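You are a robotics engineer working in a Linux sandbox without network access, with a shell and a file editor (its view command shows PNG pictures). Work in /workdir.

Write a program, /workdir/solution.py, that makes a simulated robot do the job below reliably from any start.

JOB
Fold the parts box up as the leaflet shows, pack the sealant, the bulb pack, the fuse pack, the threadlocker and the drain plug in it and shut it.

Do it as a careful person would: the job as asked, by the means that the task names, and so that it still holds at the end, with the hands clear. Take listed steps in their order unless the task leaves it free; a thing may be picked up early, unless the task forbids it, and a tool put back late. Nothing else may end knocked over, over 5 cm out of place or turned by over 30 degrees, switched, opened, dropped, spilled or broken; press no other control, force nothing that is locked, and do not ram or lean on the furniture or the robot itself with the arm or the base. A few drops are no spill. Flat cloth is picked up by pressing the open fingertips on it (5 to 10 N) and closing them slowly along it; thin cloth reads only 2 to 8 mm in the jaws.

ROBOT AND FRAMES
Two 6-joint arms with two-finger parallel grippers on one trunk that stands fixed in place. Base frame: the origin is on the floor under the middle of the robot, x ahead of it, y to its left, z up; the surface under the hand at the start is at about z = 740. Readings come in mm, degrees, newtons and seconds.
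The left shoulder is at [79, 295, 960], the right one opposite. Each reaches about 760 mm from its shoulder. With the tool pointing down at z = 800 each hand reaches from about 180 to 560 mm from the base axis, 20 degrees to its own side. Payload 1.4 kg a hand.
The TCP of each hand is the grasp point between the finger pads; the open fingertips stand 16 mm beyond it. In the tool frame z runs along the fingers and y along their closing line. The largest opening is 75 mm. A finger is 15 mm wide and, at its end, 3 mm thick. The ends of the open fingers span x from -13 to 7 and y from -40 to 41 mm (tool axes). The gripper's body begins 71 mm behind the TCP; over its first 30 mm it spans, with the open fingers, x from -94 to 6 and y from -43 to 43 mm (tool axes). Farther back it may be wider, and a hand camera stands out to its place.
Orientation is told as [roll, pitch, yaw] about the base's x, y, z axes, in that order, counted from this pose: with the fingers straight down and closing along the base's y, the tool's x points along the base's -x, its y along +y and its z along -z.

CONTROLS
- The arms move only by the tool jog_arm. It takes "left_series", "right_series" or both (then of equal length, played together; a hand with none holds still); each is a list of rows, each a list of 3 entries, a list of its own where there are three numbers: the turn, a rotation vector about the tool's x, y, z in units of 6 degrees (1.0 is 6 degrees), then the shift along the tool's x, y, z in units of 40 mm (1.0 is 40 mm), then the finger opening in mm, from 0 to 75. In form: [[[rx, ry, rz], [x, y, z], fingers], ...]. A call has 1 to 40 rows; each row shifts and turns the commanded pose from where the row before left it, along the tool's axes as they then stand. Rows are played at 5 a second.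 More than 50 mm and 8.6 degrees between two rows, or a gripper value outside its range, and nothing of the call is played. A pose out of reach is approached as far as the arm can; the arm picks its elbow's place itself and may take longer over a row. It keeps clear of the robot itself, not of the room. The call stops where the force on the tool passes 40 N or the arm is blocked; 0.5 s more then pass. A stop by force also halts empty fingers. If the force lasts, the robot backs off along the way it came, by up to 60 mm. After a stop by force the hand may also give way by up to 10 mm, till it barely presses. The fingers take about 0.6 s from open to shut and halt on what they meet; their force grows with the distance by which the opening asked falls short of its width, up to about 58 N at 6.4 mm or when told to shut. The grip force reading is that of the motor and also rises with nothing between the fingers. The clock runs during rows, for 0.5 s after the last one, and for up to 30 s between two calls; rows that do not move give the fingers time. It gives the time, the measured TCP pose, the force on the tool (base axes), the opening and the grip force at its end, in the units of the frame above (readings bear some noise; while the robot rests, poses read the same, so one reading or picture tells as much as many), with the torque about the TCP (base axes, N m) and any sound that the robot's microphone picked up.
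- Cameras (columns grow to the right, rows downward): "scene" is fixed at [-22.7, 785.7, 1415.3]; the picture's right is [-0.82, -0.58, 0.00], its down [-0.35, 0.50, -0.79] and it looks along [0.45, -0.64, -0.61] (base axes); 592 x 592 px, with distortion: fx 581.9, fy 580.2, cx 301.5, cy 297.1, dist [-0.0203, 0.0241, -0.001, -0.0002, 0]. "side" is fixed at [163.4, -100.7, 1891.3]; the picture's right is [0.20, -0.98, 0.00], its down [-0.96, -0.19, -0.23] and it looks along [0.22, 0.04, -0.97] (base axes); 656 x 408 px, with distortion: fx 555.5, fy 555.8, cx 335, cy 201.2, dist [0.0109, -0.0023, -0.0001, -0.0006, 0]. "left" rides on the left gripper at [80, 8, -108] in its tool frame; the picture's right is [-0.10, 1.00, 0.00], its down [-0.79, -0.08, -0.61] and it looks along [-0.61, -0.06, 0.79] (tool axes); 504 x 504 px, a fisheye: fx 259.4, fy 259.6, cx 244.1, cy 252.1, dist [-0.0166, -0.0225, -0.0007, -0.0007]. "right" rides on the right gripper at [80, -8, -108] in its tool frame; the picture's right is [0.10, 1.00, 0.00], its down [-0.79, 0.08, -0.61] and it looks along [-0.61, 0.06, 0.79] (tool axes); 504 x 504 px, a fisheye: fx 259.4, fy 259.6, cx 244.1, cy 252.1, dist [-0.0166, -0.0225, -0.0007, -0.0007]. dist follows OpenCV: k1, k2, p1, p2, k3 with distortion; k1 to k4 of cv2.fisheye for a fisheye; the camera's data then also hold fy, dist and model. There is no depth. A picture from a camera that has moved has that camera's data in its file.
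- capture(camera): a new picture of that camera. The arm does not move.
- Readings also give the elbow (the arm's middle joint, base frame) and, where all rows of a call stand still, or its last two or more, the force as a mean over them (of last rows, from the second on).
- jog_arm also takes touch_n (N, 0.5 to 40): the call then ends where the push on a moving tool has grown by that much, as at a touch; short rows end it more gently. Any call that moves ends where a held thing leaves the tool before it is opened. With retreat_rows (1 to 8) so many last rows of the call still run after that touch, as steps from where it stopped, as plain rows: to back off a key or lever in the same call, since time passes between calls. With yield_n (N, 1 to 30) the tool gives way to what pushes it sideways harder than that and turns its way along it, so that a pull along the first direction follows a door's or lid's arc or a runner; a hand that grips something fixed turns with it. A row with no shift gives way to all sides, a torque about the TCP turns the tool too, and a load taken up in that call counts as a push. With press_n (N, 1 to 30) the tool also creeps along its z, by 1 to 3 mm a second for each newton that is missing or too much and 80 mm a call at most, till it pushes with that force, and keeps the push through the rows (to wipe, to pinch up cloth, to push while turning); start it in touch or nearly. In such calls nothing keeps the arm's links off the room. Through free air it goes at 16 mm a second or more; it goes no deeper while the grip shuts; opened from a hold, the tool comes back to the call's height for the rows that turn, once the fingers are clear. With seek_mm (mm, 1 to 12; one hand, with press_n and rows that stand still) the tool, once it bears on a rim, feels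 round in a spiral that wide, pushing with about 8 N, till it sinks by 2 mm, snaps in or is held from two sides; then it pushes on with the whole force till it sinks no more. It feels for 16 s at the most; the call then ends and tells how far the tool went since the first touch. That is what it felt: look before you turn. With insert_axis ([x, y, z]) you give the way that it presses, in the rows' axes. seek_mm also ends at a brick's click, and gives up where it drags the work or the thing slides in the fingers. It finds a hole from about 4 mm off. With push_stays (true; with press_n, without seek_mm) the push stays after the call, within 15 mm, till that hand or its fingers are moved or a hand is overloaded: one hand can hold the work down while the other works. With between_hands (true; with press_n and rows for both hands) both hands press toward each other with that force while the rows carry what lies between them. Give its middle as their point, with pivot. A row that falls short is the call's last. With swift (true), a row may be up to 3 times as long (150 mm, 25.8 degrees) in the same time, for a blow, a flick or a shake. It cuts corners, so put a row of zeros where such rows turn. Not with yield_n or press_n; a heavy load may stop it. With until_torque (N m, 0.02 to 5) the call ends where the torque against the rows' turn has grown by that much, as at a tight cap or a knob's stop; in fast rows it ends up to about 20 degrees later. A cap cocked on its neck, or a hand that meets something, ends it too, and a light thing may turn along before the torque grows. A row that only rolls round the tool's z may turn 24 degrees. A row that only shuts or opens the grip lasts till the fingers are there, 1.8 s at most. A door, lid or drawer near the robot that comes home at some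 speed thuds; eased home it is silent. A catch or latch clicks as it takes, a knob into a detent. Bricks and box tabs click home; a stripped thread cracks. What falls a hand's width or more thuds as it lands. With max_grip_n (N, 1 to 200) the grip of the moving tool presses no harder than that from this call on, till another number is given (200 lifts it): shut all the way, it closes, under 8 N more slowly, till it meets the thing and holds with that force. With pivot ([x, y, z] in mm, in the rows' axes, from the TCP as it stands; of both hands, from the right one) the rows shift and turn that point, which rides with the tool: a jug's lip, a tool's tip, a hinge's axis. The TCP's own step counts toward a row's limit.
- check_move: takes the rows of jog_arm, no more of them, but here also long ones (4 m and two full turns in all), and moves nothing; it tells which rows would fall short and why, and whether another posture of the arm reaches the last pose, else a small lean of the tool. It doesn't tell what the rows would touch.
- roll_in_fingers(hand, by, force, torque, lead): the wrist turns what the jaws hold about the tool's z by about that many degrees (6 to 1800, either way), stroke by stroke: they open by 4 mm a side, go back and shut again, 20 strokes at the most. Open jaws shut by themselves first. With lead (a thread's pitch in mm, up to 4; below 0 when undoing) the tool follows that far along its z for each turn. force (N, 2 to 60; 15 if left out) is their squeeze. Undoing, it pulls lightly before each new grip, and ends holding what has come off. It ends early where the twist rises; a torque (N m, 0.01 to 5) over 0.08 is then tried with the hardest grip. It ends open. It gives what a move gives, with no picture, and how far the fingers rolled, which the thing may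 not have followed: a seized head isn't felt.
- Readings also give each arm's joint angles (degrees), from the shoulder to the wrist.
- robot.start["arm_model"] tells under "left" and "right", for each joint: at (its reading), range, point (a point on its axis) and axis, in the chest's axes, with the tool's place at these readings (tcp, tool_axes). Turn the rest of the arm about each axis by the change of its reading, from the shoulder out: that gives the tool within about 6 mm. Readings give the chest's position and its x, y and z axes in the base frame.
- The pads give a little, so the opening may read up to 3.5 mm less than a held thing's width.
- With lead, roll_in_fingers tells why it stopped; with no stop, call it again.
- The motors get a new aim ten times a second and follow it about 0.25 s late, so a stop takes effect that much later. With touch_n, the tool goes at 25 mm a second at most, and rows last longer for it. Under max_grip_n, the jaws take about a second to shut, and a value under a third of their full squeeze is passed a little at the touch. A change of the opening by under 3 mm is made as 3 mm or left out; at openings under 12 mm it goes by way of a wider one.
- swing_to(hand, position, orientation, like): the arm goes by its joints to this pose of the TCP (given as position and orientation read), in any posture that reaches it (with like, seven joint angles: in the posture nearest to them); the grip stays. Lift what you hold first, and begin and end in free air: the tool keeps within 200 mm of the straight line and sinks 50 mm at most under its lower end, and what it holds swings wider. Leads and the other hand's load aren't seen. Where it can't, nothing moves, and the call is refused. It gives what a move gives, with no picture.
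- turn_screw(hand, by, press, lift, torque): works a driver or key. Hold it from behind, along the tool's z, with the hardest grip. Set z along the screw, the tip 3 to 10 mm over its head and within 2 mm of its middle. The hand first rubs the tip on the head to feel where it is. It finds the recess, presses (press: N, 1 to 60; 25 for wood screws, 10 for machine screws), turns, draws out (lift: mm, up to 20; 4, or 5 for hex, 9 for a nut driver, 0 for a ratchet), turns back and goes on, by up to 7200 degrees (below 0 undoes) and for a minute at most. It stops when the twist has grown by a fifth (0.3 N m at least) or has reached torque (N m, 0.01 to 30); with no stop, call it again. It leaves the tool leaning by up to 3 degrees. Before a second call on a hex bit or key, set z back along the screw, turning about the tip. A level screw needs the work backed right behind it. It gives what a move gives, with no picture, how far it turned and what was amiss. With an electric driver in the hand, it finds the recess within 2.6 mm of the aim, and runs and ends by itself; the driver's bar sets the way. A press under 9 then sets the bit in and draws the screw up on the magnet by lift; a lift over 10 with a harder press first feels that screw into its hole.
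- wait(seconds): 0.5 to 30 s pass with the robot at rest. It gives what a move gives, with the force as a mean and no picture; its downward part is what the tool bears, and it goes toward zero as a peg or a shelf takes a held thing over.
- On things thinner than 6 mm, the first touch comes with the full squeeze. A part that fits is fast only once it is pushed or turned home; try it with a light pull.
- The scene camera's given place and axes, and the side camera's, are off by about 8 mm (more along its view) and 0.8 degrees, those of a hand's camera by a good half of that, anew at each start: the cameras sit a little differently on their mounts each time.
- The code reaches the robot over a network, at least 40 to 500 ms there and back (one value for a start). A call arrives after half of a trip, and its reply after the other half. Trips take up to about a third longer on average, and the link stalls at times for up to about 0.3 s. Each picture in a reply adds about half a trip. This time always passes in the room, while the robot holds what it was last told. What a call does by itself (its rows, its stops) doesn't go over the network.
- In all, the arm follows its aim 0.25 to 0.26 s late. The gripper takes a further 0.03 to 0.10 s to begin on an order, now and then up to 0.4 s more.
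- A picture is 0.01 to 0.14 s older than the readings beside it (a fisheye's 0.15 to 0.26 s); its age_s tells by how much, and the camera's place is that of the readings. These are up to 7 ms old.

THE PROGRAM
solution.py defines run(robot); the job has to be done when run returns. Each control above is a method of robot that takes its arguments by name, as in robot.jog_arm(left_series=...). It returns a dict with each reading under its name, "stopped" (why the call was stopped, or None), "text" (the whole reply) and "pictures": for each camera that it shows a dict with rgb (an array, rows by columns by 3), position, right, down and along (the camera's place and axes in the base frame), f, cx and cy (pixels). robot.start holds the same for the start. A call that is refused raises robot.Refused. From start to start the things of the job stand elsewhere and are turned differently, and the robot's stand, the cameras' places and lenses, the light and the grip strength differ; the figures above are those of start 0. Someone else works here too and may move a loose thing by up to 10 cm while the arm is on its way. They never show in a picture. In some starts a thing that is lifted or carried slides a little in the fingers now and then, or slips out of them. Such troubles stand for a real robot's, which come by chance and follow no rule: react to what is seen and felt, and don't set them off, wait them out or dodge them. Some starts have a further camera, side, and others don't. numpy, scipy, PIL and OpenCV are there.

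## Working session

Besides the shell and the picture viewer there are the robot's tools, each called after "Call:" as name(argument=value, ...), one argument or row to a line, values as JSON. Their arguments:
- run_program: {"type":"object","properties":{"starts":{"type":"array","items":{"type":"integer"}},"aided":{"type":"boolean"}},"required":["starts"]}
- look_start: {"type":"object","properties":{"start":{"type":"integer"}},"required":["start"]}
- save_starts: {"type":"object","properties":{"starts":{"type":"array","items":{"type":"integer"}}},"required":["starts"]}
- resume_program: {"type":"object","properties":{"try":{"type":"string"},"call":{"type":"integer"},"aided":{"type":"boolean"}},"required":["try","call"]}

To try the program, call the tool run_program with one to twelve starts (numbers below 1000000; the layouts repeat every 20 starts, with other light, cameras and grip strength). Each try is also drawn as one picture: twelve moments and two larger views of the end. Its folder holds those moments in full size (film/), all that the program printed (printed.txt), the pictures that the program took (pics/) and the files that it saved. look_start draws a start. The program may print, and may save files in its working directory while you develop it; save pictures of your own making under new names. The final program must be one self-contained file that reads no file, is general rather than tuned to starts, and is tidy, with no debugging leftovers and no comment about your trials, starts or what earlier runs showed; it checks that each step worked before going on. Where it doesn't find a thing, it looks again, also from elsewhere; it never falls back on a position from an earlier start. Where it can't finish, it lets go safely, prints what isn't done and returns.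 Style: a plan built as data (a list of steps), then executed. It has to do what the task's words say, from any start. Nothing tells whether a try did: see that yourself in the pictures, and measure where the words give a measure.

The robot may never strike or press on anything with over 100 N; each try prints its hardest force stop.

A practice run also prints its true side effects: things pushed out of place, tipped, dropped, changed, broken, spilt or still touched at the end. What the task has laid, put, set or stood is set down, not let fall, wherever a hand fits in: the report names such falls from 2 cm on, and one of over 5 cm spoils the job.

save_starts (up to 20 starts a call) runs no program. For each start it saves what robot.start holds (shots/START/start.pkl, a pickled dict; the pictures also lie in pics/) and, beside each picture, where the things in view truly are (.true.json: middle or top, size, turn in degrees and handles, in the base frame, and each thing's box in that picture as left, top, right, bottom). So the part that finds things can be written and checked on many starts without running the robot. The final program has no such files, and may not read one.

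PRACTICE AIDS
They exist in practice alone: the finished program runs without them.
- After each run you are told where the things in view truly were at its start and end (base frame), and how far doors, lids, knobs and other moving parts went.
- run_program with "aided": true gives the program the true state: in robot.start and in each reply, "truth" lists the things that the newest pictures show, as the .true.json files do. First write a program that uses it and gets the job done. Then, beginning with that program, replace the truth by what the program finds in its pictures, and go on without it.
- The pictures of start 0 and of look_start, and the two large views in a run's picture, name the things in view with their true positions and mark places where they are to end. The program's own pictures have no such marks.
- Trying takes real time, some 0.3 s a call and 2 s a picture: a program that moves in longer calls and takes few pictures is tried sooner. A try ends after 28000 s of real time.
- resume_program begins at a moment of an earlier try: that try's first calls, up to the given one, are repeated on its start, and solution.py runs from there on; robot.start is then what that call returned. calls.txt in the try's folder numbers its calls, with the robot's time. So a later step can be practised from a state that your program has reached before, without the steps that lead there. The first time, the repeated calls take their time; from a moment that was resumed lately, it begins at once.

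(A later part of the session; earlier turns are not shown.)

Call:
resume_program(
  try="049_start0",
  call=177,
  aided=true,
)

```text
start 0: the program ran to its end; ended at 525 s after 30 calls; force stops 0; side effects: kit box back is still touched; kit box lid is still touched; picture: runs/051_start0/film.png
truly, at the start (base frame, mm): parts box middle [379.0, 64.0, 741.0], turned 3.0 degrees; sealant middle [486.0, -311.0, 751.0], turned 105.0 degrees; parts box inside top [379.0, 66.0, 743.0], turned 3.0 degrees; bulb pack middle [421.0, -202.0, 751.0], turned 12.0 degrees; fuse pack middle [570.0, -217.0, 749.0], turned -45.0 degrees; threadlocker middle [595.0, 478.0, 750.0], turned -70.0 degrees; drain plug middle [497.0, 384.0, 751.0], turned 11.0 degrees; parts box back wall middle [373.0, 172.0, 741.0], turned to -0.0 degrees (shut 90.0, open 0.0); parts box lid middle [367.0, 275.0, 741.0], turned to 0.0 degrees (shut 90.0, open 0.0); parts box left lid wing middle [250.0, 272.0, 741.0], turned to 0.0 degrees (shut 90.0, open 0.0); parts box left back ear middle [245.0, 164.0, 741.0], turned to 0.0 degrees (shut 90.0, open 0.0); parts box lid flap middle [362.0, 373.0, 741.0], turned to 0.0 degrees (shut 90.0, open 0.0); parts box right lid wing middle [484.0, 285.0, 741.0], turned to 0.0 degrees (shut 90.0, open 0.0); parts box right back ear middle [501.0, 179.0, 741.0], turned to 0.0 degrees (shut 90.0, open 0.0); parts box left side middle [251.0, 57.0, 741.0], turned to 0.0 degrees (shut 90.0, open 0.0); parts box right side middle [507.0, 71.0, 741.0], turned to 0.0 degrees (shut 90.0, open 0.0)
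truly, at the end (base frame, mm): parts box middle [372.0, -31.0, 742.0], turned -1.0 degrees; sealant middle [486.0, -311.0, 751.0], turned 105.0 degrees; bulb pack middle [340.0, -451.0, 751.0], turned 12.0 degrees; fuse pack middle [570.0, -217.0, 749.0], turned -45.0 degrees; threadlocker middle [595.0, 478.0, 750.0], turned -70.0 degrees; drain plug middle [497.0, 384.0, 751.0], turned 11.0 degrees; parts box back wall middle [374.0, 77.0, 741.0], turned to -0.0 degrees (shut 90.0, open 0.0); parts box lid middle [376.0, 180.0, 741.0], turned to 0.0 degrees (shut 90.0, open 0.0); parts box left lid wing middle [268.0, 186.0, 758.0], turned to 55.3 degrees (shut 90.0, open 0.0); parts box left back ear middle [302.0, 50.0, 768.0], turned to 87.0 degrees (shut 90.0, open 0.0); parts box right back ear middle [446.0, 48.0, 768.0], turned to 85.5 degrees (shut 90.0, open 0.0); parts box right lid wing middle [469.0, 182.0, 761.0], turned to 103.5 degrees (shut 90.0, open 0.0); parts box lid flap middle [378.0, 277.0, 749.0], turned to 19.6 degrees (shut 90.0, open 0.0); parts box left side middle [271.0, -29.0, 768.0], turned to 90.1 degrees (shut 90.0, open 0.0); parts box right side middle [473.0, -33.0, 768.0], turned to 91.0 degrees (shut 90.0, open 0.0); parts box inner wall middle [371.0, -106.0, 769.0], turned to 89.8 degrees (shut 90.0, open 0.0)
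truly, parts that move: parts box back wall turns from 90 (shut) to 0 (open) degrees: -0 at the start, -0.1 to -0 on the way, -0 at the end; parts box lid turns from 90 (shut) to 0 (open) degrees: 0 at the start, 0 to 0.1 on the way, 0 at the end; parts box left lid wing turns from 90 (shut) to 0 (open) degrees: 0 at the start, 0 to 95.2 on the way, 55.3 at the end; parts box left back ear turns from 90 (shut) to 0 (open) degrees: 0 at the start, 0 to 87 on the way, 87 at the end; parts box lid flap turns from 90 (shut) to 0 (open) degrees: 0 at the start, 0 to 19.6 on the way, 19.6 at the end; parts box right lid wing turns from 90 (shut) to 0 (open) degrees: 0 at the start, 0 to 172 on the way, 103.5 at the end; parts box right back ear turns from 90 (shut) to 0 (open) degrees: 0 at the start, 0 to 85.5 on the way, 85.5 at the end; parts box left side turns from 90 (shut) to 0 (open) degrees: 0 at the start, 0 to 90.1 on the way, 90.1 at the end
#180 {'WT': 89, 'IW': 90, 'FW': 90, 'NS': 90, 'FS': 91, 'NBE': 87, 'FBE': 86, 'flap': 20} [373. -31.] -1
  pk far wing [ 60.9 251.7  21.5] [ 7.3 -0.1  1.9] 56.7 #187 {'FWi': 95, 'NWi': 17}
  pk far wing [ 36.  254.7   2.6] [ 3.5 -0.1  9.7] 57.0 #189 {'FWi': 172}
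  pk far wing [ 32.4 255.7   0.7] [ 6.8 -1.3 17.3] 57.0 #191 {}
  pk far wing [ 32.4 255.7   0.7] [ 6.8 -1.3 17.3] 57.0 #193 {}
#195 {'FWi': 104} [373. -32.] -1
  pk near wing [-71.6 253.1  18.7] [-6.8 -1.3  3.9] 56.7 #199 {'NWi': 94}
  pk near wing [-70.8 259.1   4.8] [-8.4 -1.7  7.5] 57.0 #201 {}
  pk near wing [-70.2 259.7   3.8] [-14.5  -1.5  17.2] 56.7 #203 {'NWi': 95}
  pk near wing [-70.2 259.7   3.8] [-14.5  -1.5  17.2] 56.7 #205 {}
#207 {'NWi': 55} [372. -31.] -1
```

```bash
cd /workdir; python3 - <<'E'
p='/workdir/src/p6_fold.py';s=open(p).read()
s=s.replace("        radius = length - 18\n","        radius = 35\n")
s=s.replace("depth = min(length * s - 4, 18)","depth = min(length * s - 4, length - radius)")
s=s.replace("length * s - depth - (18 - depth) * share","length * s - depth - (length - radius - depth) * share")
s=s.replace('''        ways += [behind(angle, resistance(angle)) for angle in np.linspace(90, 136, 7)]
        self.bench.move(arm, *ways, step=8, still=1)
        self.peek(arm, name)
        for share in (0.6, 1):
            self.bench.move(arm, behind(136 + (peak - 136) * share, 5 + (press - 5) * share), step=4, still=1)
            self.peek(arm, name)
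        self.bench.hands.robot.wait(seconds=dwell)
        self.peek(arm, name)
''','''        self.bench.move(arm, *ways, behind(90, resistance(90)), step=8)
        trim = 0
        for angle in (104, 120, 136):
            if angle <= peak:
                trim = self.bench.hands.track(arm, [behind(angle, resistance(angle))], trim=trim, within=4, step=5)
                self.peek(arm, name, angle)
        if peak > 136:
            self.bench.move(arm, *(behind(136 + (peak - 136) * share, 5 + (press - 5) * share)._replace(trim=trim * (1 - share))
                                   for share in (0.3, 0.6, 1)), step=4, still=2)
        self.bench.hands.robot.wait(seconds=dwell)
        self.peek(arm, name)
''')
s=s.replace('''    def peek(self''','''    def on_lid(self, name, along, depth, wall, lid, flap=0, x=0):
        """A point of the lid or the flap at these angles: `along` from its crease and `depth` from its outer face."""
        angles = dict.fromkeys(HINGED, 0) | {"back wall": wall, "lid": lid, "flap": flap}
        return apply(panel_frames(angles)[name], (x, PANELS[name].hinge[1] + along, depth))

    def hold_front(self, x=0, press=14):
        """Presses on the front wall's top, with the hand leaning away from the lid."""
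        def at_height(z, force=0):
            return self.way(hand_pose((x, -76.5, z), 90, 45, at=vec(7, 0, 16)), 40, (0, 0, -force), vec(7, 0, 16))

        self.bench.travel(self.front, at_height(90))
        self.bench.move(self.front, at_height(62), step=12)
        self.bench.move(self.front, at_height(55), at_height(55, press), step=4)

    def lift_lid(self, wall=62, pitch=15):
        """Grips the flap and lifts the lid and the back wall with it."""
        arm, rest = self.back, self.box.angles["flap"]

        def held(angle, opening=0, drawn=0, force=0):
            flap = rest - max(0, rest + wall - 145) * angle / wall
            point = self.on_lid("flap", 24 + drawn, CARD / 2, angle, 0, flap)
            return self.way(about(point, X, angle + flap - 90) @ hand_pose(point, 0, pitch), opening)

        self.bench.travel(arm, held(0, 30, 50))
        self.bench.move(arm, held(0, 30), step=12)
        self.bench.move(arm, held(0), still=4, max_grip_n=25)
        self.peek(arm)
        self.bench.move(arm, *(held(angle) for angle in np.linspace(0, wall, 12)[1:]), step=14, still=10)
        self.peek(arm)
        self.bench.move(arm, held(wall * 0.6), step=20)
        self.bench.move(arm, held(wall * 0.6, 36), held(wall * 0.6, 36, 55), step=15, max_grip_n=200)

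    def pushing_lid(self, wall, lid, along=132, gap=0, force=0, pitch=10):
        point = self.on_lid("lid", along, -gap, wall, lid)
        roll = np.interp(wall + lid, (90, 170), (-52, -22))
        c, s = cos_sin(wall + lid)
        return self.way(about(point, X, roll) @ hand_pose(point, 0, pitch), 14, force * vec(0, -s, c))

    def peek(self''')
open(p,'w').write(s)
E
cat > solution.py <<'E'
import sys; sys.path.insert(0,'/workdir/dev')
from proto import *
def run(robot,pose=None):
    tap,b,f=resume(robot,'051',206);R,L=f.front,f.back
    f.box.angles.update({'near wing':55})
    try:
        f.fold_over(L,'near wing',25,-90,38,162,15,1);f.see('b',NWi=98)
        f.fold_over(L,'flap',0,0,15,162,18,12);f.see('b',flap=104)
        f.raise_hand(R,100);f.hold_front()
        f.lift_lid();f.see('side','b',BW=30)
        w=f.box.angles['back wall'];l=f.box.angles['lid']
        b.travel(L,f.pushing_lid(w,l,190,40));b.move(L,f.pushing_lid(w,l,132,25),step=15);f.peek(L)
        b.move(L,*(f.pushing_lid(a,l,132,4,1.5) for a in np.linspace(w,90,10)),step=14);f.peek(L)
        b.move(L,*(f.pushing_lid(91,a,132,3,1.5) for a in np.linspace(l,42,7)[1:]),step=14);f.see('side','scene')
        f.box.angles.update({'back wall':90,'lid':42})
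        b.move(R,Way(R.aim),Way(shifted(R.aim,vec(0,-60,30))),step=15)
        for a0,a1 in((42,60),(60,72),(72,82),(82,90)):
            b.move(L,*(f.pushing_lid(91,a,132,2,2.5) for a in np.linspace(a0,a1,3)[1:]),step=8,still=1);f.see('f','scene',keep=False);print(f.tip(L),L.force)
        b.move(L,f.pushing_lid(91,90,132,2,15),still=5);f.see('f','scene');print(f.tip(L),L.force)
        b.move(L,f.pushing_lid(91,90,132,2),f.pushing_lid(91,90,132,30),step=8);f.see('f','scene')
        b.move(L,f.pushing_lid(91,90,132,150),step=20);f.see('f','scene','side')
    except Trouble as e: print('TROUBLE',e)
    finally: tap.save()
E
cd dev; python3 dry.py
```

```text
-- 
  tight left track 447 {'arm': (12, '')}
  tight left track 447 {'arm': (5, '')}
  tight left track 447 {'arm': (1, '')}
  tight left fold_over 599 {'arm': (-9, '')}
  tight left fold_over 604 {'arm': (-3, '')}
  tight left lift_lid 759 {'joint': (-23, [47, 56, 47, 111, 138, 53])}
TROUBLE the left arm does not reach [373. 151. 928.]
time 53.49999999999999
```

```bash
cd /workdir; python3 - <<'E'
p='/workdir/src/p6_fold.py';s=open(p).read()
s=s.replace("def fold_over(self, arm, name, along, yaw, pitch, peak, press, dwell):","def fold_over(self, arm, name, along, yaw, pitch, peak, press, dwell, roll=0, opening=56):")
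s=s.replace("at = fingertip(np.sign(rz(yaw)[:, 1] @ out), 56) + 6 * X","at = fingertip(np.sign(rz(yaw)[:, 1] @ out), opening) + 6 * X")
s=s.replace("hand_pose(hinge + u * out + z * Z, yaw, pitch, at=at), 56, push","hand_pose(hinge + u * out + z * Z, yaw, pitch, roll, at), opening, push")
s=s.replace("def lift_lid(self, wall=62, pitch=15):","def lift_lid(self, wall=55, pitch=35):").replace("rest + wall - 145","rest + wall - 138")
open(p,'w').write(s)
p='/workdir/solution.py';s=open(p).read()
s=s.replace("f.fold_over(L,'flap',0,0,15,162,18,12)","f.raise_hand(R,60);f.hold(R,0,158,38,above=60);f.fold_over(L,'flap',0,0,15,162,18,12,-25,30)")
open(p,'w').write(s)
E
cd dev; python3 dry.py
```

```text
-- 
[ -0.  -33.1 121.4] [0 0 0]
  tight left run 18 {'box': (-3, '')}
[ -0.  -44.6  96.2] [0 0 0]
  tight left run 18 {'box': (-15, '')}
[ -0.  -49.9  73.9] [0 0 0]
  tight left run 18 {'box': (-15, '')}
[  0.  -51.4  55.5] [0 0 0]
  tight left run 19 {'box': (-15, '')}
[  0.  -51.4  55.5] [0 0 0]
  tight left run 20 {'box': (-15, '')}
  tight left run 21 {'box': (-1, '')}
time 108.0
```

Call:
resume_program(
  try="051_start0",
  call=206,
  aided=true,
)

```text
start 0: the program ran to its end; ended at 657 s after 81 calls; force stops 0; side effects: none; picture: runs/052_start0/film.png
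truly, at the start (base frame, mm): parts box middle [379.0, 64.0, 741.0], turned 3.0 degrees; sealant middle [486.0, -311.0, 751.0], turned 105.0 degrees; parts box inside top [379.0, 66.0, 743.0], turned 3.0 degrees; bulb pack middle [421.0, -202.0, 751.0], turned 12.0 degrees; fuse pack middle [570.0, -217.0, 749.0], turned -45.0 degrees; threadlocker middle [595.0, 478.0, 750.0], turned -70.0 degrees; drain plug middle [497.0, 384.0, 751.0], turned 11.0 degrees; parts box back wall middle [373.0, 172.0, 741.0], turned to -0.0 degrees (shut 90.0, open 0.0); parts box lid middle [367.0, 275.0, 741.0], turned to 0.0 degrees (shut 90.0, open 0.0); parts box left lid wing middle [250.0, 272.0, 741.0], turned to 0.0 degrees (shut 90.0, open 0.0); parts box left back ear middle [245.0, 164.0, 741.0], turned to 0.0 degrees (shut 90.0, open 0.0); parts box lid flap middle [362.0, 373.0, 741.0], turned to 0.0 degrees (shut 90.0, open 0.0); parts box right lid wing middle [484.0, 285.0, 741.0], turned to 0.0 degrees (shut 90.0, open 0.0); parts box right back ear middle [501.0, 179.0, 741.0], turned to 0.0 degrees (shut 90.0, open 0.0); parts box left side middle [251.0, 57.0, 741.0], turned to 0.0 degrees (shut 90.0, open 0.0); parts box right side middle [507.0, 71.0, 741.0], turned to 0.0 degrees (shut 90.0, open 0.0)
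truly, at the end (base frame, mm): parts box middle [373.0, -30.0, 741.0], turned -1.0 degrees; sealant middle [486.0, -311.0, 751.0], turned 105.0 degrees; parts box inside top [373.0, -28.0, 743.0], turned -1.0 degrees; bulb pack middle [340.0, -451.0, 751.0], turned 12.0 degrees; fuse pack middle [570.0, -217.0, 749.0], turned -45.0 degrees; threadlocker middle [595.0, 478.0, 750.0], turned -70.0 degrees; drain plug middle [497.0, 384.0, 751.0], turned 11.0 degrees; parts box wall top middle [371.0, -108.0, 795.0], turned to 89.5 degrees (shut 90.0, open 0.0); parts box front wall middle [371.0, -112.0, 768.0], turned to 89.5 degrees (shut 90.0, open 0.0); parts box inner wall middle [371.0, -105.0, 769.0], turned to 89.8 degrees (shut 90.0, open 0.0); parts box left front ear middle [299.0, -106.0, 768.0], turned to 89.6 degrees (shut 90.0, open 0.0); parts box right side middle [474.0, -32.0, 768.0], turned to 90.5 degrees (shut 90.0, open 0.0); parts box left side middle [271.0, -27.0, 768.0], turned to 90.0 degrees (shut 90.0, open 0.0); parts box left back ear middle [302.0, 52.0, 768.0], turned to 87.0 degrees (shut 90.0, open 0.0); parts box right back ear middle [447.0, 48.0, 768.0], turned to 86.9 degrees (shut 90.0, open 0.0); parts box back wall middle [375.0, 78.0, 748.0], turned to 13.3 degrees (shut 90.0, open 0.0)
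truly, parts that move: parts box back wall turns from 90 (shut) to 0 (open) degrees: -0 at the start, -0.1 to 13.4 on the way, 13.3 at the end; parts box lid turns from 90 (shut) to 0 (open) degrees: 0 at the start, -2.2 to 12.9 on the way, -1.8 at the end; parts box left lid wing turns from 90 (shut) to 0 (open) degrees: 0 at the start, 0 to 172 on the way, 98 at the end; parts box left back ear turns from 90 (shut) to 0 (open) degrees: 0 at the start, 0 to 87 on the way, 87 at the end; parts box lid flap turns from 90 (shut) to 0 (open) degrees: 0 at the start, 0 to 172 on the way, 119.8 at the end; parts box right lid wing turns from 90 (shut) to 0 (open) degrees: 0 at the start, 0 to 172 on the way, 103.5 at the end; parts box right back ear turns from 90 (shut) to 0 (open) degrees: 0 at the start, 0 to 86.9 on the way, 86.9 at the end; parts box left side turns from 90 (shut) to 0 (open) degrees: 0 at the start, 0 to 90.1 on the way, 90 at the end
  pk near wing 104 [-59.8 251.   37.8] [-1.8 -0.1 -4. ] 56.7 #212 {'NWi': 108, 'NBE': 87, 'FBE': 86, 'flap': 20, 'FWi': 104, 'NS': 90, 'FS': 91} [373. -32.] -1
  pk near wing 120 [-55.7 250.7  35.3] [-3.3  1.2 -0.1] 56.7 #214 {'NWi': 115}
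  pk near wing 136 [-47.7 248.8  29.4] [-0.1  3.7  1. ] 56.7 #217 {'NWi': 132}
  pk near wing [-27.5 257.7   9.3] [-6.6 -1.9  7.5] 56.7 #220 {'NWi': 172}
#222 {'NWi': 98} [372. -31.] -1
  pk flap 104 [  0.7 268.   41.6] [-4.1  2.9 -0.3] 30.8 #232 {'flap': 102}
  pk flap 120 [  1.9 259.1  37.2] [0.2 3.6 0.7] 30.5 #235 {'flap': 117}
  pk flap 136 [  1.8 252.3  32.2] [-0.4  3.8  3.9] 30.5 #237 {'flap': 132}
  pk flap [ -1.7 240.9  10.8] [ 0.8  3.5 13.9] 30.2 #240 {'flap': 172}
#242 {'flap': 104}
  pk [ -4.3 285.6  20.2] [ 0.2 -0.7  1.4] 2.4 #250 {'WT': 89, 'FW': 90, 'IW': 90}
  pk [ -3.1 191.6 186. ] [-1.8  5.6 -1.2] 2.4 #252 {'flap': 87, 'lid': 13}
#256 {'flap': 93, 'lid': -2} [373. -30.] -1
  pk [ -1.1 263.1  63.1] [-1.3  1.5  0. ] 14.6 #259 {'flap': 120, 'NFE': 90}
  pk [ -1.9  88.1 182.2] [-1.5  2.3 -1. ] 14.3 #261 {'FBE': 87, 'BW': 13}
#264 {}
#268 {}
[ -5.4 -30.5 104.6] [-1.4  2.7 -0.1]
#271 {}
[ -5.1 -38.4  77.9] [-3.4  3.5  0.9]
#274 {}
[ -5.7 -40.9  54.4] [-3.6  4.1 -0.3]
#277 {}
[ -8.  -39.3  34.5] [1.  1.  1.4]
#280 {}
[-24.5 -13.3   4.1] [ 1.9 -2.2  9.1]
#283 {}
#287 {}
```

```bash
cd /workdir; python3 - <<'E'
p='/workdir/src/p6_fold.py';s=open(p).read()
old=s[s.index("    def hold_front"):s.index("    def lift_lid")]
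new='''    def gripping_front(self, z, opening, force=0, x=-15, pitch=25):
        return self.way(hand_pose((x, -78, z), 0, pitch), opening, (0, 0, -force))

    def hold_front(self):
        """Grips the front wall, so that the box can neither slide nor tip."""
        self.bench.travel(self.front, self.gripping_front(90, 32))
        self.bench.move(self.front, self.gripping_front(28, 32), step=12)
        self.bench.move(self.front, self.gripping_front(28, 0), still=4, max_grip_n=35)
        self.bench.move(self.front, self.gripping_front(28, 0, 10))

    def free_front(self):
        self.bench.move(self.front, self.gripping_front(28, 0), self.gripping_front(28, 32), max_grip_n=200)
        self.bench.move(self.front, self.gripping_front(75, 32), Way(shifted(self.gripping_front(80, 32).pose, -150 * self.box.pose[:3, 1])), step=20)

'''
s=s.replace(old,new)
open(p,'w').write(s)
E
cat > solution.py <<'E'
import sys; sys.path.insert(0,'/workdir/dev')
from proto import *
def run(robot,pose=None):
    tap,b,f=resume(robot,'052',241);R,L=f.front,f.back
    f.box.angles.update({'flap':104})
    try:
        f.raise_hand(R,100);f.hold_front()
        f.lift_lid();f.see('side','b','f','scene',BW=30)
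        w=f.box.angles['back wall'];l=f.box.angles['lid']
        if w+l<20: raise Trouble('low')
        b.travel(L,f.pushing_lid(w,l,200,40));b.move(L,f.pushing_lid(w,l,132,30),step=15);f.peek(L)
        b.move(L,*(f.pushing_lid(a,l,132,4,1.5) for a in np.linspace(w,90,10)),step=14);f.see('f','scene',keep=False)
        f.box.angles.update({'back wall':90,'lid':30})
        b.move(L,*(f.pushing_lid(91,a,132,3,1.5) for a in np.linspace(l,30,7)[1:]),step=14);f.see('f','scene',keep=False)
        f.free_front();f.see('f','scene',keep=False)
        for a0,a1 in((30,50),(50,65),(65,78),(78,90)):
            f.box.angles['lid']=a1
            b.move(L,*(f.pushing_lid(91,a,132,2,2.5) for a in np.linspace(a0,a1,3)[1:]),step=8,still=1);f.see('f','scene',keep=False);print(f.tip(L),L.force)
        b.move(L,f.pushing_lid(91,90,132,2,15),still=5);f.see('f','scene');print(f.tip(L),L.force)
        b.move(L,f.pushing_lid(91,90,132,2),f.pushing_lid(91,90,132,30),step=8);f.see('f','scene')
        b.move(L,f.pushing_lid(91,90,132,150),step=20);f.see('f','scene','side')
    except Trouble as e: print('TROUBLE',e)
    finally: tap.save()
E
cd dev; python3 dry.py
```

```text
-- 
  tight left lift_lid 764 {'arm': (9, '')}
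  tight right free_front 749 {'box': (1, '')}
[ -0.  -19.8 140.1] [0 0 0]
[  0.  -38.5 111.2] [0 0 0]
[ -0.  -48.3  82.9] [0 0 0]
[ -0.  -51.4  55.5] [0 0 0]
[ -0.  -51.4  55.5] [0 0 0]
time 69.79999999999998
```

```bash
cd /workdir; sed -i 's/force=0, x=-15, pitch=25/force=0, x=30, pitch=10/' src/p6_fold.py; sed -i "s/'lid':30/'lid':20/; s/np.linspace(l,30,7)/np.linspace(l,20,5)/; s/((30,50)/((20,50)/" solution.py; cd dev; python3 dry.py
```

```text
-- 
[ -0.  -19.8 140.1] [0 0 0]
[  0.  -38.5 111.2] [0 0 0]
[ -0.  -48.3  82.9] [0 0 0]
[ -0.  -51.4  55.5] [0 0 0]
[ -0.  -51.4  55.5] [0 0 0]
time 69.39999999999999
```

Call:
resume_program(
  try="052_start0",
  call=241,
  aided=true,
)

```text
start 0: the program ran to its end; ended at 664 s after 52 calls; force stops 0; side effects: none; picture: runs/053_start0/film.png
truly, at the start (base frame, mm): parts box middle [379.0, 64.0, 741.0], turned 3.0 degrees; sealant middle [486.0, -311.0, 751.0], turned 105.0 degrees; parts box inside top [379.0, 66.0, 743.0], turned 3.0 degrees; bulb pack middle [421.0, -202.0, 751.0], turned 12.0 degrees; fuse pack middle [570.0, -217.0, 749.0], turned -45.0 degrees; threadlocker middle [595.0, 478.0, 750.0], turned -70.0 degrees; drain plug middle [497.0, 384.0, 751.0], turned 11.0 degrees; parts box back wall middle [373.0, 172.0, 741.0], turned to -0.0 degrees (shut 90.0, open 0.0); parts box lid middle [367.0, 275.0, 741.0], turned to 0.0 degrees (shut 90.0, open 0.0); parts box left lid wing middle [250.0, 272.0, 741.0], turned to 0.0 degrees (shut 90.0, open 0.0); parts box left back ear middle [245.0, 164.0, 741.0], turned to 0.0 degrees (shut 90.0, open 0.0); parts box lid flap middle [362.0, 373.0, 741.0], turned to 0.0 degrees (shut 90.0, open 0.0); parts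 box right lid wing middle [484.0, 285.0, 741.0], turned to 0.0 degrees (shut 90.0, open 0.0); parts box right back ear middle [501.0, 179.0, 741.0], turned to 0.0 degrees (shut 90.0, open 0.0); parts box left side middle [251.0, 57.0, 741.0], turned to 0.0 degrees (shut 90.0, open 0.0); parts box right side middle [507.0, 71.0, 741.0], turned to 0.0 degrees (shut 90.0, open 0.0)
truly, at the end (base frame, mm): parts box middle [373.0, -30.0, 741.0], turned -2.0 degrees; sealant middle [486.0, -311.0, 751.0], turned 105.0 degrees; parts box inside top [373.0, -28.0, 743.0], turned -2.0 degrees; bulb pack middle [340.0, -451.0, 751.0], turned 12.0 degrees; fuse pack middle [570.0, -217.0, 749.0], turned -45.0 degrees; threadlocker middle [595.0, 478.0, 750.0], turned -70.0 degrees; drain plug middle [497.0, 384.0, 751.0], turned 11.0 degrees; parts box wall top middle [371.0, -109.0, 795.0], turned to 88.9 degrees (shut 90.0, open 0.0); parts box front wall middle [371.0, -112.0, 768.0], turned to 89.5 degrees (shut 90.0, open 0.0); parts box inner wall middle [371.0, -105.0, 769.0], turned to 90.3 degrees (shut 90.0, open 0.0); parts box left front ear middle [299.0, -106.0, 768.0], turned to 89.6 degrees (shut 90.0, open 0.0); parts box left side middle [272.0, -27.0, 768.0], turned to 90.0 degrees (shut 90.0, open 0.0); parts box right side middle [474.0, -33.0, 768.0], turned to 90.6 degrees (shut 90.0, open 0.0); parts box left back ear middle [303.0, 52.0, 768.0], turned to 87.0 degrees (shut 90.0, open 0.0); parts box right back ear middle [447.0, 47.0, 768.0], turned to 87.4 degrees (shut 90.0, open 0.0); parts box back wall middle [376.0, 77.0, 749.0], turned to 15.4 degrees (shut 90.0, open 0.0)
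truly, parts that move: parts box back wall turns from 90 (shut) to 0 (open) degrees: -0 at the start, -0 to 15.4 on the way, 15.4 at the end; parts box lid turns from 90 (shut) to 0 (open) degrees: 0 at the start, -1.9 to 12.5 on the way, -1.9 at the end; parts box left lid wing turns from 90 (shut) to 0 (open) degrees: 0 at the start, 0 to 172 on the way, 98 at the end; parts box left back ear turns from 90 (shut) to 0 (open) degrees: 0 at the start, 0 to 87 on the way, 87 at the end; parts box lid flap turns from 90 (shut) to 0 (open) degrees: 0 at the start, 0 to 172 on the way, 124.1 at the end; parts box right lid wing turns from 90 (shut) to 0 (open) degrees: 0 at the start, 0 to 103.5 on the way, 103.5 at the end; parts box right back ear turns from 90 (shut) to 0 (open) degrees: 0 at the start, 0 to 87.4 on the way, 87.4 at the end; parts box left side turns from 90 (shut) to 0 (open) degrees: 0 at the start, 0 to 90.1 on the way, 90 at the end
  pk [ -4.1 285.2  20.5] [-0.4 -0.3  2.1] 2.4 #250 {'flap': 105, 'WT': 90, 'IW': 91, 'FW': 90, 'NWi': 98, 'FS': 91, 'FWi': 104, 'NS': 90} [372. -31.] -1
  pk [ -2.7 188.4 182.1] [-1.4  5.7 -0.8] 2.4 #252 {'flap': 85, 'lid': 12}
#258 {'flap': 93, 'lid': -2, 'FBE': 87} [373. -30.] -2
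  pk [ -2.2 263.9  58.5] [ 2.8  3.7 -0.8] 14.6 #261 {'flap': 124, 'NFE': 90}
#264 {'NBE': 87, 'BW': 15}
#267 {}
#271 {}
#274 {}
[ -4.4 -19.3 124.8] [-2.7  1.9 -0.5]
#277 {}
[ -4.7 -34.6  93.1] [-3.6  4.5  0.9]
#280 {}
[ -6.  -41.4  63.2] [-3.8  3.8  0.7]
#283 {}
[ -8.5 -40.8  34. ] [ 0.8 -0.3  1.5]
#286 {}
[-26.7 -14.5   4. ] [ 1.7 -1.8  6.4]
#289 {}
#293 {}
```

```bash
cd /workdir/dev; python3 tr.py 053 243 260; python3 show.py 053 left,right,scene,side 250 264 380
```

```text
243 r 18 tip [ 400.2 -109.8   86.9] F [3.2, 3.5, -0.4] w 32.4 0.0  
244 r 6 tip [ 401.2 -110.8   25.9] F [-0.2, 0.2, 2.2] w 32.4 0.0  
245 r 5 tip [ 401.5 -110.6   25.4] F [-1.9, 0.2, 3.3] w 8.9 39.0  
246 r 2 tip [ 401.1 -111.3   24.4] F [4.2, 1.7, 12.7] w 8.9 38.8  
247 l 19 tip [374.6 242.5  70.1] F [4.2, -1.3, -2.3] w 30.5 0.0  
248 l 5 tip [372.2 256.1  21.3] F [0.4, -1.7, 2.8] w 30.5 0.1  
249 l 5 tip [372.9 254.2  20.5] F [-0.4, -0.3, 2.1] w 2.4 24.5  
251 l 32 tip [372.6 157.4 182.1] F [-1.4, 5.7, -0.8] w 2.4 24.6  
253 l 4 tip [375.  213.2 129.3] F [2.4, -4.0, 0.0] w 2.4 24.2  
254 l 5 tip [374.2 179.5 173.5] F [-2.5, 5.3, -2.0] w 36.5 0.0  
259 l 38 tip [381.5 295.8  84. ] F [0.5, 0.6, 1.9] w 14.6 0.1  
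260 l 5 tip [380.  233.8  58.5] F [2.8, 3.7, -0.8] w 14.6 0.1  
```

View /workdir/v/m.png

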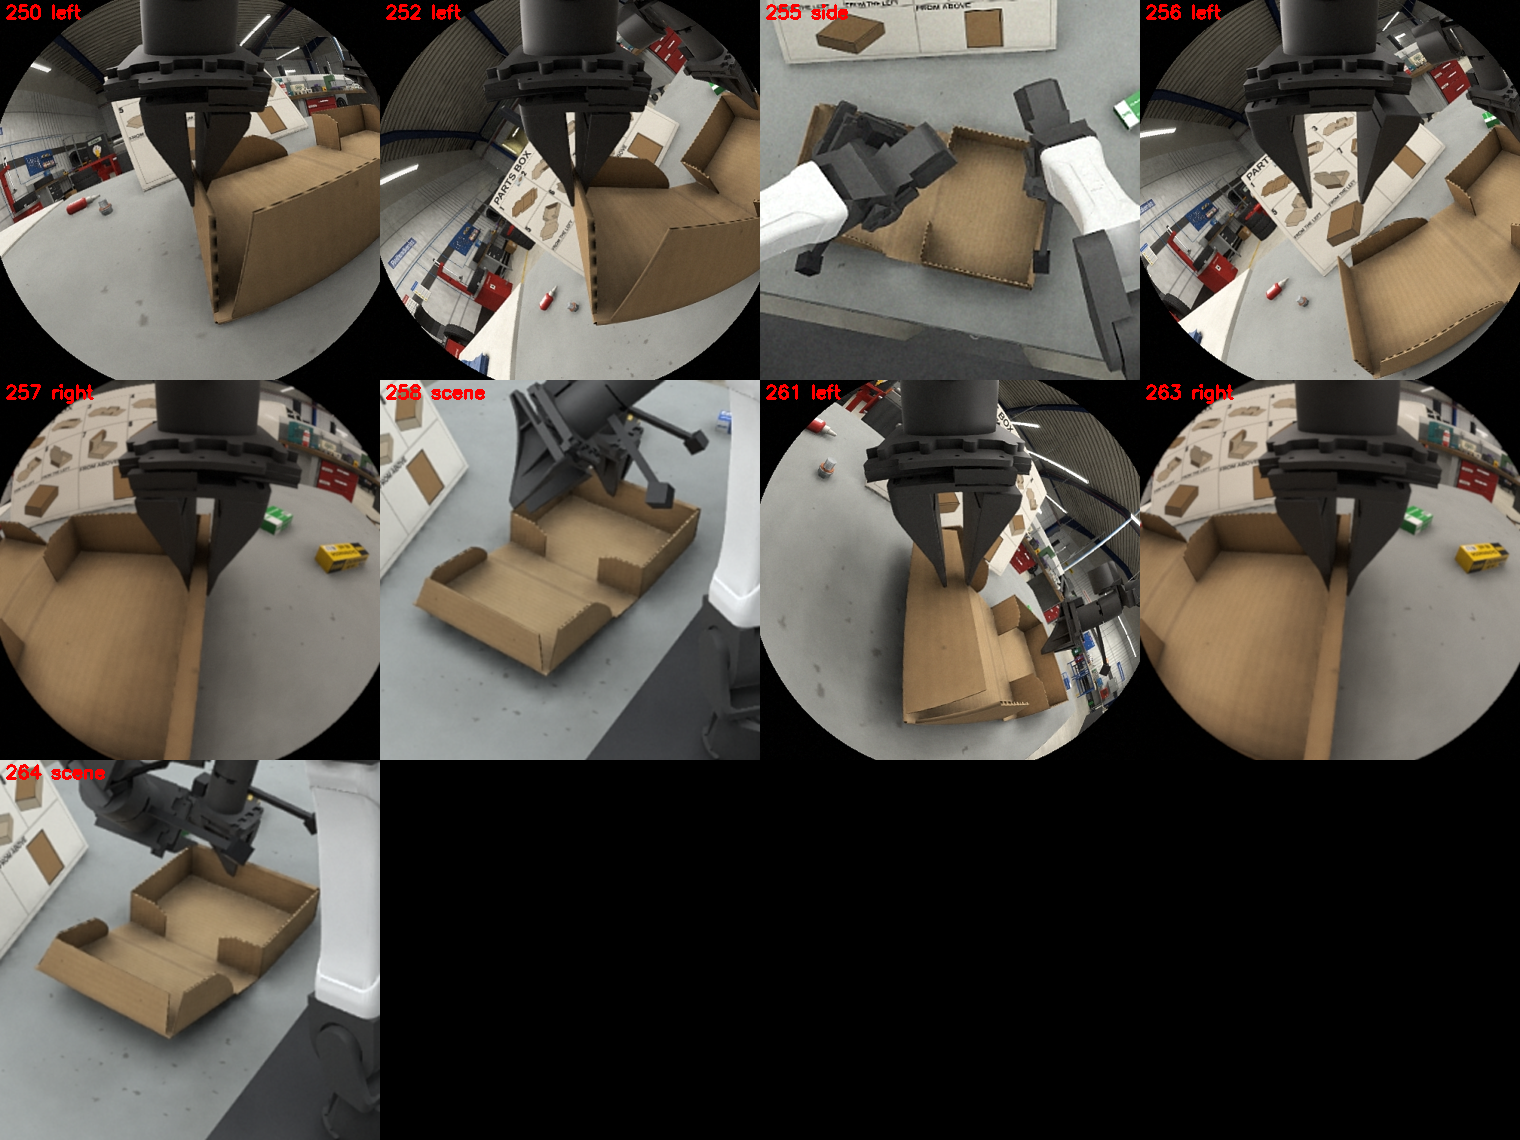

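```bash
cd /workdir; python3 - <<'E'
p='/workdir/src/p6_fold.py';s=open(p).read()
old=s[s.index("    def lift_lid"):s.index("    def peek")]
new='''    def lift_lid(self, wall=55, pitch=35):
        """Grips the flap and lifts the lid and the back wall with it."""
        arm, rest = self.back, self.box.angles["flap"]

        def held(angle, flap, opening=0, drawn=0):
            point = self.on_lid("flap", 24 + drawn, CARD / 2, angle, 0, flap)
            return self.way(about(point, X, angle + flap - 90) @ hand_pose(point, 0, pitch), opening)

        self.bench.travel(arm, held(0, rest, 30, 50))
        self.bench.move(arm, held(0, rest, 30), step=12)
        self.bench.move(arm, held(0, rest), still=4, max_grip_n=25)
        self.bench.move(arm, *(held(angle, min(rest, 138 - angle)) for angle in np.linspace(0, wall, 12)[1:]), step=14, still=10)
        self.peek(arm)
        self.bench.move(arm, *(held(angle, 138 - angle) for angle in np.linspace(wall, 18, 5)[1:]), step=20)
        self.bench.move(arm, held(18, rest, 36), held(18, rest, 36, 55), step=15, max_grip_n=200)

    def pushing_lid(self, wall, lid, along=132, gap=0, force=0, pitch=10):
        point = self.on_lid("lid", along, -gap, wall, lid)
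        roll = np.interp(wall + lid, (90, 170), (-52, -22))
        c, s = cos_sin(wall + lid)
        return self.way(about(point, X, roll) @ hand_pose(point, 0, pitch), 14, force * vec(0, -s, c))

'''
s=s.replace(old,new)
open(p,'w').write(s)
E
cat > solution.py <<'E'
import sys; sys.path.insert(0,'/workdir/dev')
from proto import *
def run(robot,pose=None):
    tap,b,f=resume(robot,'053',246);R,L=f.front,f.back
    f.box.angles.update({'flap':104})
    try:
        f.lift_lid();f.box.angles['back wall']=15;f.see('b')
        b.travel(L,f.pushing_lid(14,0,205,0));b.move(L,f.pushing_lid(5,0,185,0),f.pushing_lid(5,0,132,0),step=12);f.peek(L)
        b.move(L,*(f.pushing_lid(a,0,132,4,1.5) for a in np.linspace(10,90,12)),step=14);f.see('f','scene',keep=False)
        f.box.angles.update({'back wall':90,'lid':20})
        b.move(L,*(f.pushing_lid(91,a,132,3,1.5) for a in np.linspace(0,20,5)[1:]),step=14);f.see('f','scene',keep=False)
        f.free_front();f.see('f','scene',keep=False)
        for a0,a1 in((20,50),(50,65),(65,78),(78,90)):
            f.box.angles['lid']=a1
            b.move(L,*(f.pushing_lid(91,a,132,2,2.5) for a in np.linspace(a0,a1,3)[1:]),step=8,still=1);f.see('f','scene',keep=False);print(f.tip(L),L.force)
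        b.move(L,f.pushing_lid(91,90,132,2,15),still=5);f.see('f','scene');print(f.tip(L),L.force)
        b.move(L,f.pushing_lid(91,90,132,2),f.pushing_lid(91,90,132,30),step=8);f.see('f','scene')
        b.move(L,f.pushing_lid(91,90,132,150),step=20);f.see('f','scene','side')
    except Trouble as e: print('TROUBLE',e)
    finally: tap.save()
E
cd dev; python3 dry.py
```

```text
-- 
[ -0.  -19.8 140.1] [0 0 0]
[  0.  -38.5 111.2] [0 0 0]
[ -0.  -48.3  82.9] [0 0 0]
[ -0.  -51.4  55.5] [0 0 0]
[ -0.  -51.4  55.5] [0 0 0]
time 61.1
```

Call:
resume_program(
  try="053_start0",
  call=246,
  aided=true,
)

```text
start 0: the program ran to its end; ended at 654 s after 24 calls; force stops 0; side effects: kit box flap is still touched; picture: runs/054_start0/film.png
truly, at the start (base frame, mm): parts box middle [379.0, 64.0, 741.0], turned 3.0 degrees; sealant middle [486.0, -311.0, 751.0], turned 105.0 degrees; parts box inside top [379.0, 66.0, 743.0], turned 3.0 degrees; bulb pack middle [421.0, -202.0, 751.0], turned 12.0 degrees; fuse pack middle [570.0, -217.0, 749.0], turned -45.0 degrees; threadlocker middle [595.0, 478.0, 750.0], turned -70.0 degrees; drain plug middle [497.0, 384.0, 751.0], turned 11.0 degrees; parts box back wall middle [373.0, 172.0, 741.0], turned to -0.0 degrees (shut 90.0, open 0.0); parts box lid middle [367.0, 275.0, 741.0], turned to 0.0 degrees (shut 90.0, open 0.0); parts box left lid wing middle [250.0, 272.0, 741.0], turned to 0.0 degrees (shut 90.0, open 0.0); parts box left back ear middle [245.0, 164.0, 741.0], turned to 0.0 degrees (shut 90.0, open 0.0); parts box lid flap middle [362.0, 373.0, 741.0], turned to 0.0 degrees (shut 90.0, open 0.0); parts box right lid wing middle [484.0, 285.0, 741.0], turned to 0.0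 degrees (shut 90.0, open 0.0); parts box right back ear middle [501.0, 179.0, 741.0], turned to 0.0 degrees (shut 90.0, open 0.0); parts box left side middle [251.0, 57.0, 741.0], turned to 0.0 degrees (shut 90.0, open 0.0); parts box right side middle [507.0, 71.0, 741.0], turned to 0.0 degrees (shut 90.0, open 0.0)
truly, at the end (base frame, mm): parts box middle [392.0, -469.0, 752.0], turned 10.0 degrees; sealant middle [513.0, -383.0, 751.0], turned 120.0 degrees; parts box inside top [392.0, -467.0, 753.0], turned 10.0 degrees; bulb pack middle [367.0, -574.0, 751.0], turned 10.0 degrees; fuse pack middle [570.0, -217.0, 749.0], turned -45.0 degrees; threadlocker middle [595.0, 478.0, 750.0], turned -70.0 degrees; drain plug middle [497.0, 384.0, 751.0], turned 11.0 degrees; parts box lid flap middle [350.0, -219.0, 858.0], turned to 87.2 degrees (shut 90.0, open 0.0); parts box lid middle [359.0, -275.0, 801.0], turned to 4.8 degrees (shut 90.0, open 0.0); parts box right lid wing middle [452.0, -267.0, 820.0], turned to 100.6 degrees (shut 90.0, open 0.0); parts box left lid wing middle [268.0, -298.0, 820.0], turned to 97.7 degrees (shut 90.0, open 0.0); parts box back wall middle [375.0, -365.0, 753.0], turned to 31.8 degrees (shut 90.0, open 0.0); parts box right back ear middle [449.0, -376.0, 768.0], turned to 88.2 degrees (shut 90.0, open 0.0); parts box left back ear middle [307.0, -400.0, 768.0], turned to 87.8 degrees (shut 90.0, open 0.0); parts box right side middle [491.0, -448.0, 778.0], turned to 90.6 degrees (shut 90.0, open 0.0); parts box left side middle [292.0, -482.0, 778.0], turned to 90.0 degrees (shut 90.0, open 0.0)
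truly, parts that move: parts box back wall turns from 90 (shut) to 0 (open) degrees: -0 at the start, -0 to 31.8 on the way, 31.8 at the end; parts box lid turns from 90 (shut) to 0 (open) degrees: 0 at the start, -0.3 to 21.6 on the way, 4.8 at the end; parts box left lid wing turns from 90 (shut) to 0 (open) degrees: 0 at the start, 0 to 98 on the way, 97.7 at the end; parts box left back ear turns from 90 (shut) to 0 (open) degrees: 0 at the start, 0 to 87.8 on the way, 87.8 at the end; parts box lid flap turns from 90 (shut) to 0 (open) degrees: 0 at the start, 0 to 121.1 on the way, 87.2 at the end; parts box right lid wing turns from 90 (shut) to 0 (open) degrees: 0 at the start, 0 to 103.5 on the way, 100.6 at the end; parts box right back ear turns from 90 (shut) to 0 (open) degrees: 0 at the start, 0 to 88.2 on the way, 88.2 at the end; parts box left side turns from 90 (shut) to 0 (open) degrees: 0 at the start, 0 to 90 on the way, 90 at the end
  pk [ -3.1 187.6 182.3] [-2.   5.2 -0.3] 2.4 #251 {'flap': 84, 'WT': 90, 'IW': 91, 'FW': 90, 'lid': 13, 'FS': 91, 'NWi': 98, 'FWi': 104, 'NS': 90} [372. -31.] -1
#254 {'flap': 104, 'lid': 0} [373. -30.] -2
  pk [ -2.6 269.7  11.5] [ 3.   2.9 -1.6] 14.0 #257 {}
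#260 {'lid': 10}
#263 {'lid': 22}
#267 {'lid': 7, 'NFE': 90} [ 364. -194.] 2
#270 {'flap': 87, 'lid': 5, 'FWi': 101, 'BW': 32, 'FBE': 88, 'NBE': 88} [ 392. -469.] 10
[ 14.  261.3 115.1] [-5.5  9.2  0. ]
TROUBLE the left arm does not reach [ 394. -491.  880.]
```

```bash
cd /workdir/dev; python3 tr.py 054 255 270; python3 show.py 054 right,scene 259 270 380; python3 - <<'E'
import pickle
log=pickle.load(open('/workdir/runs/054_start0/log.pkl','rb'))
for t in log[259][2]['truth']: print(t)
E
```

```text
255 l 39 tip [380.8 304.8  58.9] F [2.7, 2.5, -1.5] w 14.0 0.0  
256 l 9 tip [379.8 239.6  11.5] F [3.0, 2.9, -1.6] w 14.0 0.0  
258 l 23 tip [375.3  54.6 180.8] F [-3.4, 2.8, -1.0] w 13.8 0.1  
261 l 5 tip [373.9   8.5 169.2] F [-5.0, 4.1, 0.1] w 13.8 0.0  
264 r 3 tip [ 401.2 -110.    26.3] F [1.6, -0.3, -2.0] w 31.9 0.1  
265 r 11 tip [ 394.6 -257.8   79. ] F [1.4, 0.8, -0.6] w 31.9 0.0  
268 l 31 tip [ 360.4 -209.2  115.1] F [-5.5, 9.2, 0.0] w 13.8 0.1  
{'name': 'parts box', 'centre': [373.0, -30.0, 742.0], 'size': [203.0, 163.0, 3.0], 'yaw': -2.0, 'tilt': 1, 'foot_top_z': [740.0, 745.0]}
{'name': 'sealant', 'centre': [486.0, -311.0, 751.0], 'size': [105.0, 30.0, 22.0], 'yaw': 105.0, 'tilt': 0, 'foot_top_z': [740.0, 762.0]}
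{'name': 'parts box inside', 'top': [373.0, -28.0, 744.0], 'size': [176.0, 126.0], 'yaw': -2.0}
{'name': 'bulb pack', 'centre': [340.0, -451.0, 751.0], 'size': [70.0, 36.0, 23.0], 'yaw': 12.0, 'tilt': 0, 'foot_top_z': [740.0, 763.0]}
{'name': 'fuse pack', 'centre': [570.0, -217.0, 749.0], 'size': [60.0, 40.0, 18.0], 'yaw': -45.0, 'tilt': 0, 'foot_top_z': [740.0, 758.0]}
{'name': 'threadlocker', 'centre': [595.0, 478.0, 750.0], 'size': [83.0, 32.0, 20.0], 'yaw': -70.0, 'tilt': 0, 'foot_top_z': [740.0, 760.0]}
{'name': 'drain plug', 'centre': [497.0, 384.0, 751.0], 'size': [20.0, 20.0, 23.0], 'yaw': 11.0, 'tilt': 0, 'foot_top_z': [740.0, 763.0]}
{'name': 'parts box wall top', 'centre': [371.0, -109.0, 795.0], 'moves': 'turns', 'axis': [-1.0, 0.03, 0.0], 'pivot': [371.0, -112.0, 794.0], 'now': 90.0, 'shut_open': [90.0, 0.0]}
{'name': 'parts box inner wall', 'centre': [371.0, -105.0, 768.0], 'handles': [[371.0, -105.0, 750.0]], 'moves': 'turns', 'axis': [-1.0, 0.03, 0.0], 'pivot': [371.0, -105.0, 795.0], 'now': 90.5, 'shut_open': [90.0, 0.0]}
{'name': 'parts box front wall', 'centre': [371.0, -112.0, 768.0], 'moves': 'turns', 'axis': [-1.0, 0.03, 0.0], 'pivot': [371.0, -112.0, 741.0], 'now': 90.0, 'shut_open': [90.0, 0.0]}
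{'name': 'parts box lid flap', 'centre': [375.0, 24.0, 942.0], 'handles': [[374.0, 10.0, 937.0]], 'moves': 'turns', 'axis': [1.0, -0.03, 0.0], 'pivot': [376.0, 45.0, 949.0], 'now': 103.7, 'shut_open': [90.0, 0.0]}
{'name': 'parts box lid', 'centre': [376.0, 51.0, 872.0], 'moves': 'turns', 'axis': [1.0, -0.03, 0.0], 'pivot': [376.0, 56.0, 796.0], 'now': 9.6, 'shut_open': [90.0, 0.0]}
{'name': 'parts box right side', 'centre': [474.0, -33.0, 769.0], 'moves': 'turns', 'axis': [-0.03, -1.0, -0.01], 'pivot': [475.0, -33.0, 742.0], 'now': 90.6, 'shut_open': [90.0, 0.0]}
{'name': 'parts box left lid wing', 'centre': [281.0, 33.0, 874.0], 'handles': [[283.0, 16.0, 886.0]], 'moves': 'turns', 'axis': [0.0, -0.07, 1.0], 'pivot': [279.0, 54.0, 872.0], 'now': 98.0, 'shut_open': [90.0, 0.0]}
{'name': 'parts box right lid wing', 'centre': [467.0, 28.0, 874.0], 'handles': [[463.0, 11.0, 886.0]], 'moves': 'turns', 'axis': [0.0, 0.07, -1.0], 'pivot': [473.0, 48.0, 872.0], 'now': 103.4, 'shut_open': [90.0, 0.0]}
{'name': 'parts box left side', 'centre': [272.0, -27.0, 769.0], 'moves': 'turns', 'axis': [0.03, 1.0, 0.01], 'pivot': [272.0, -27.0, 742.0], 'now': 90.0, 'shut_open': [90.0, 0.0]}
```

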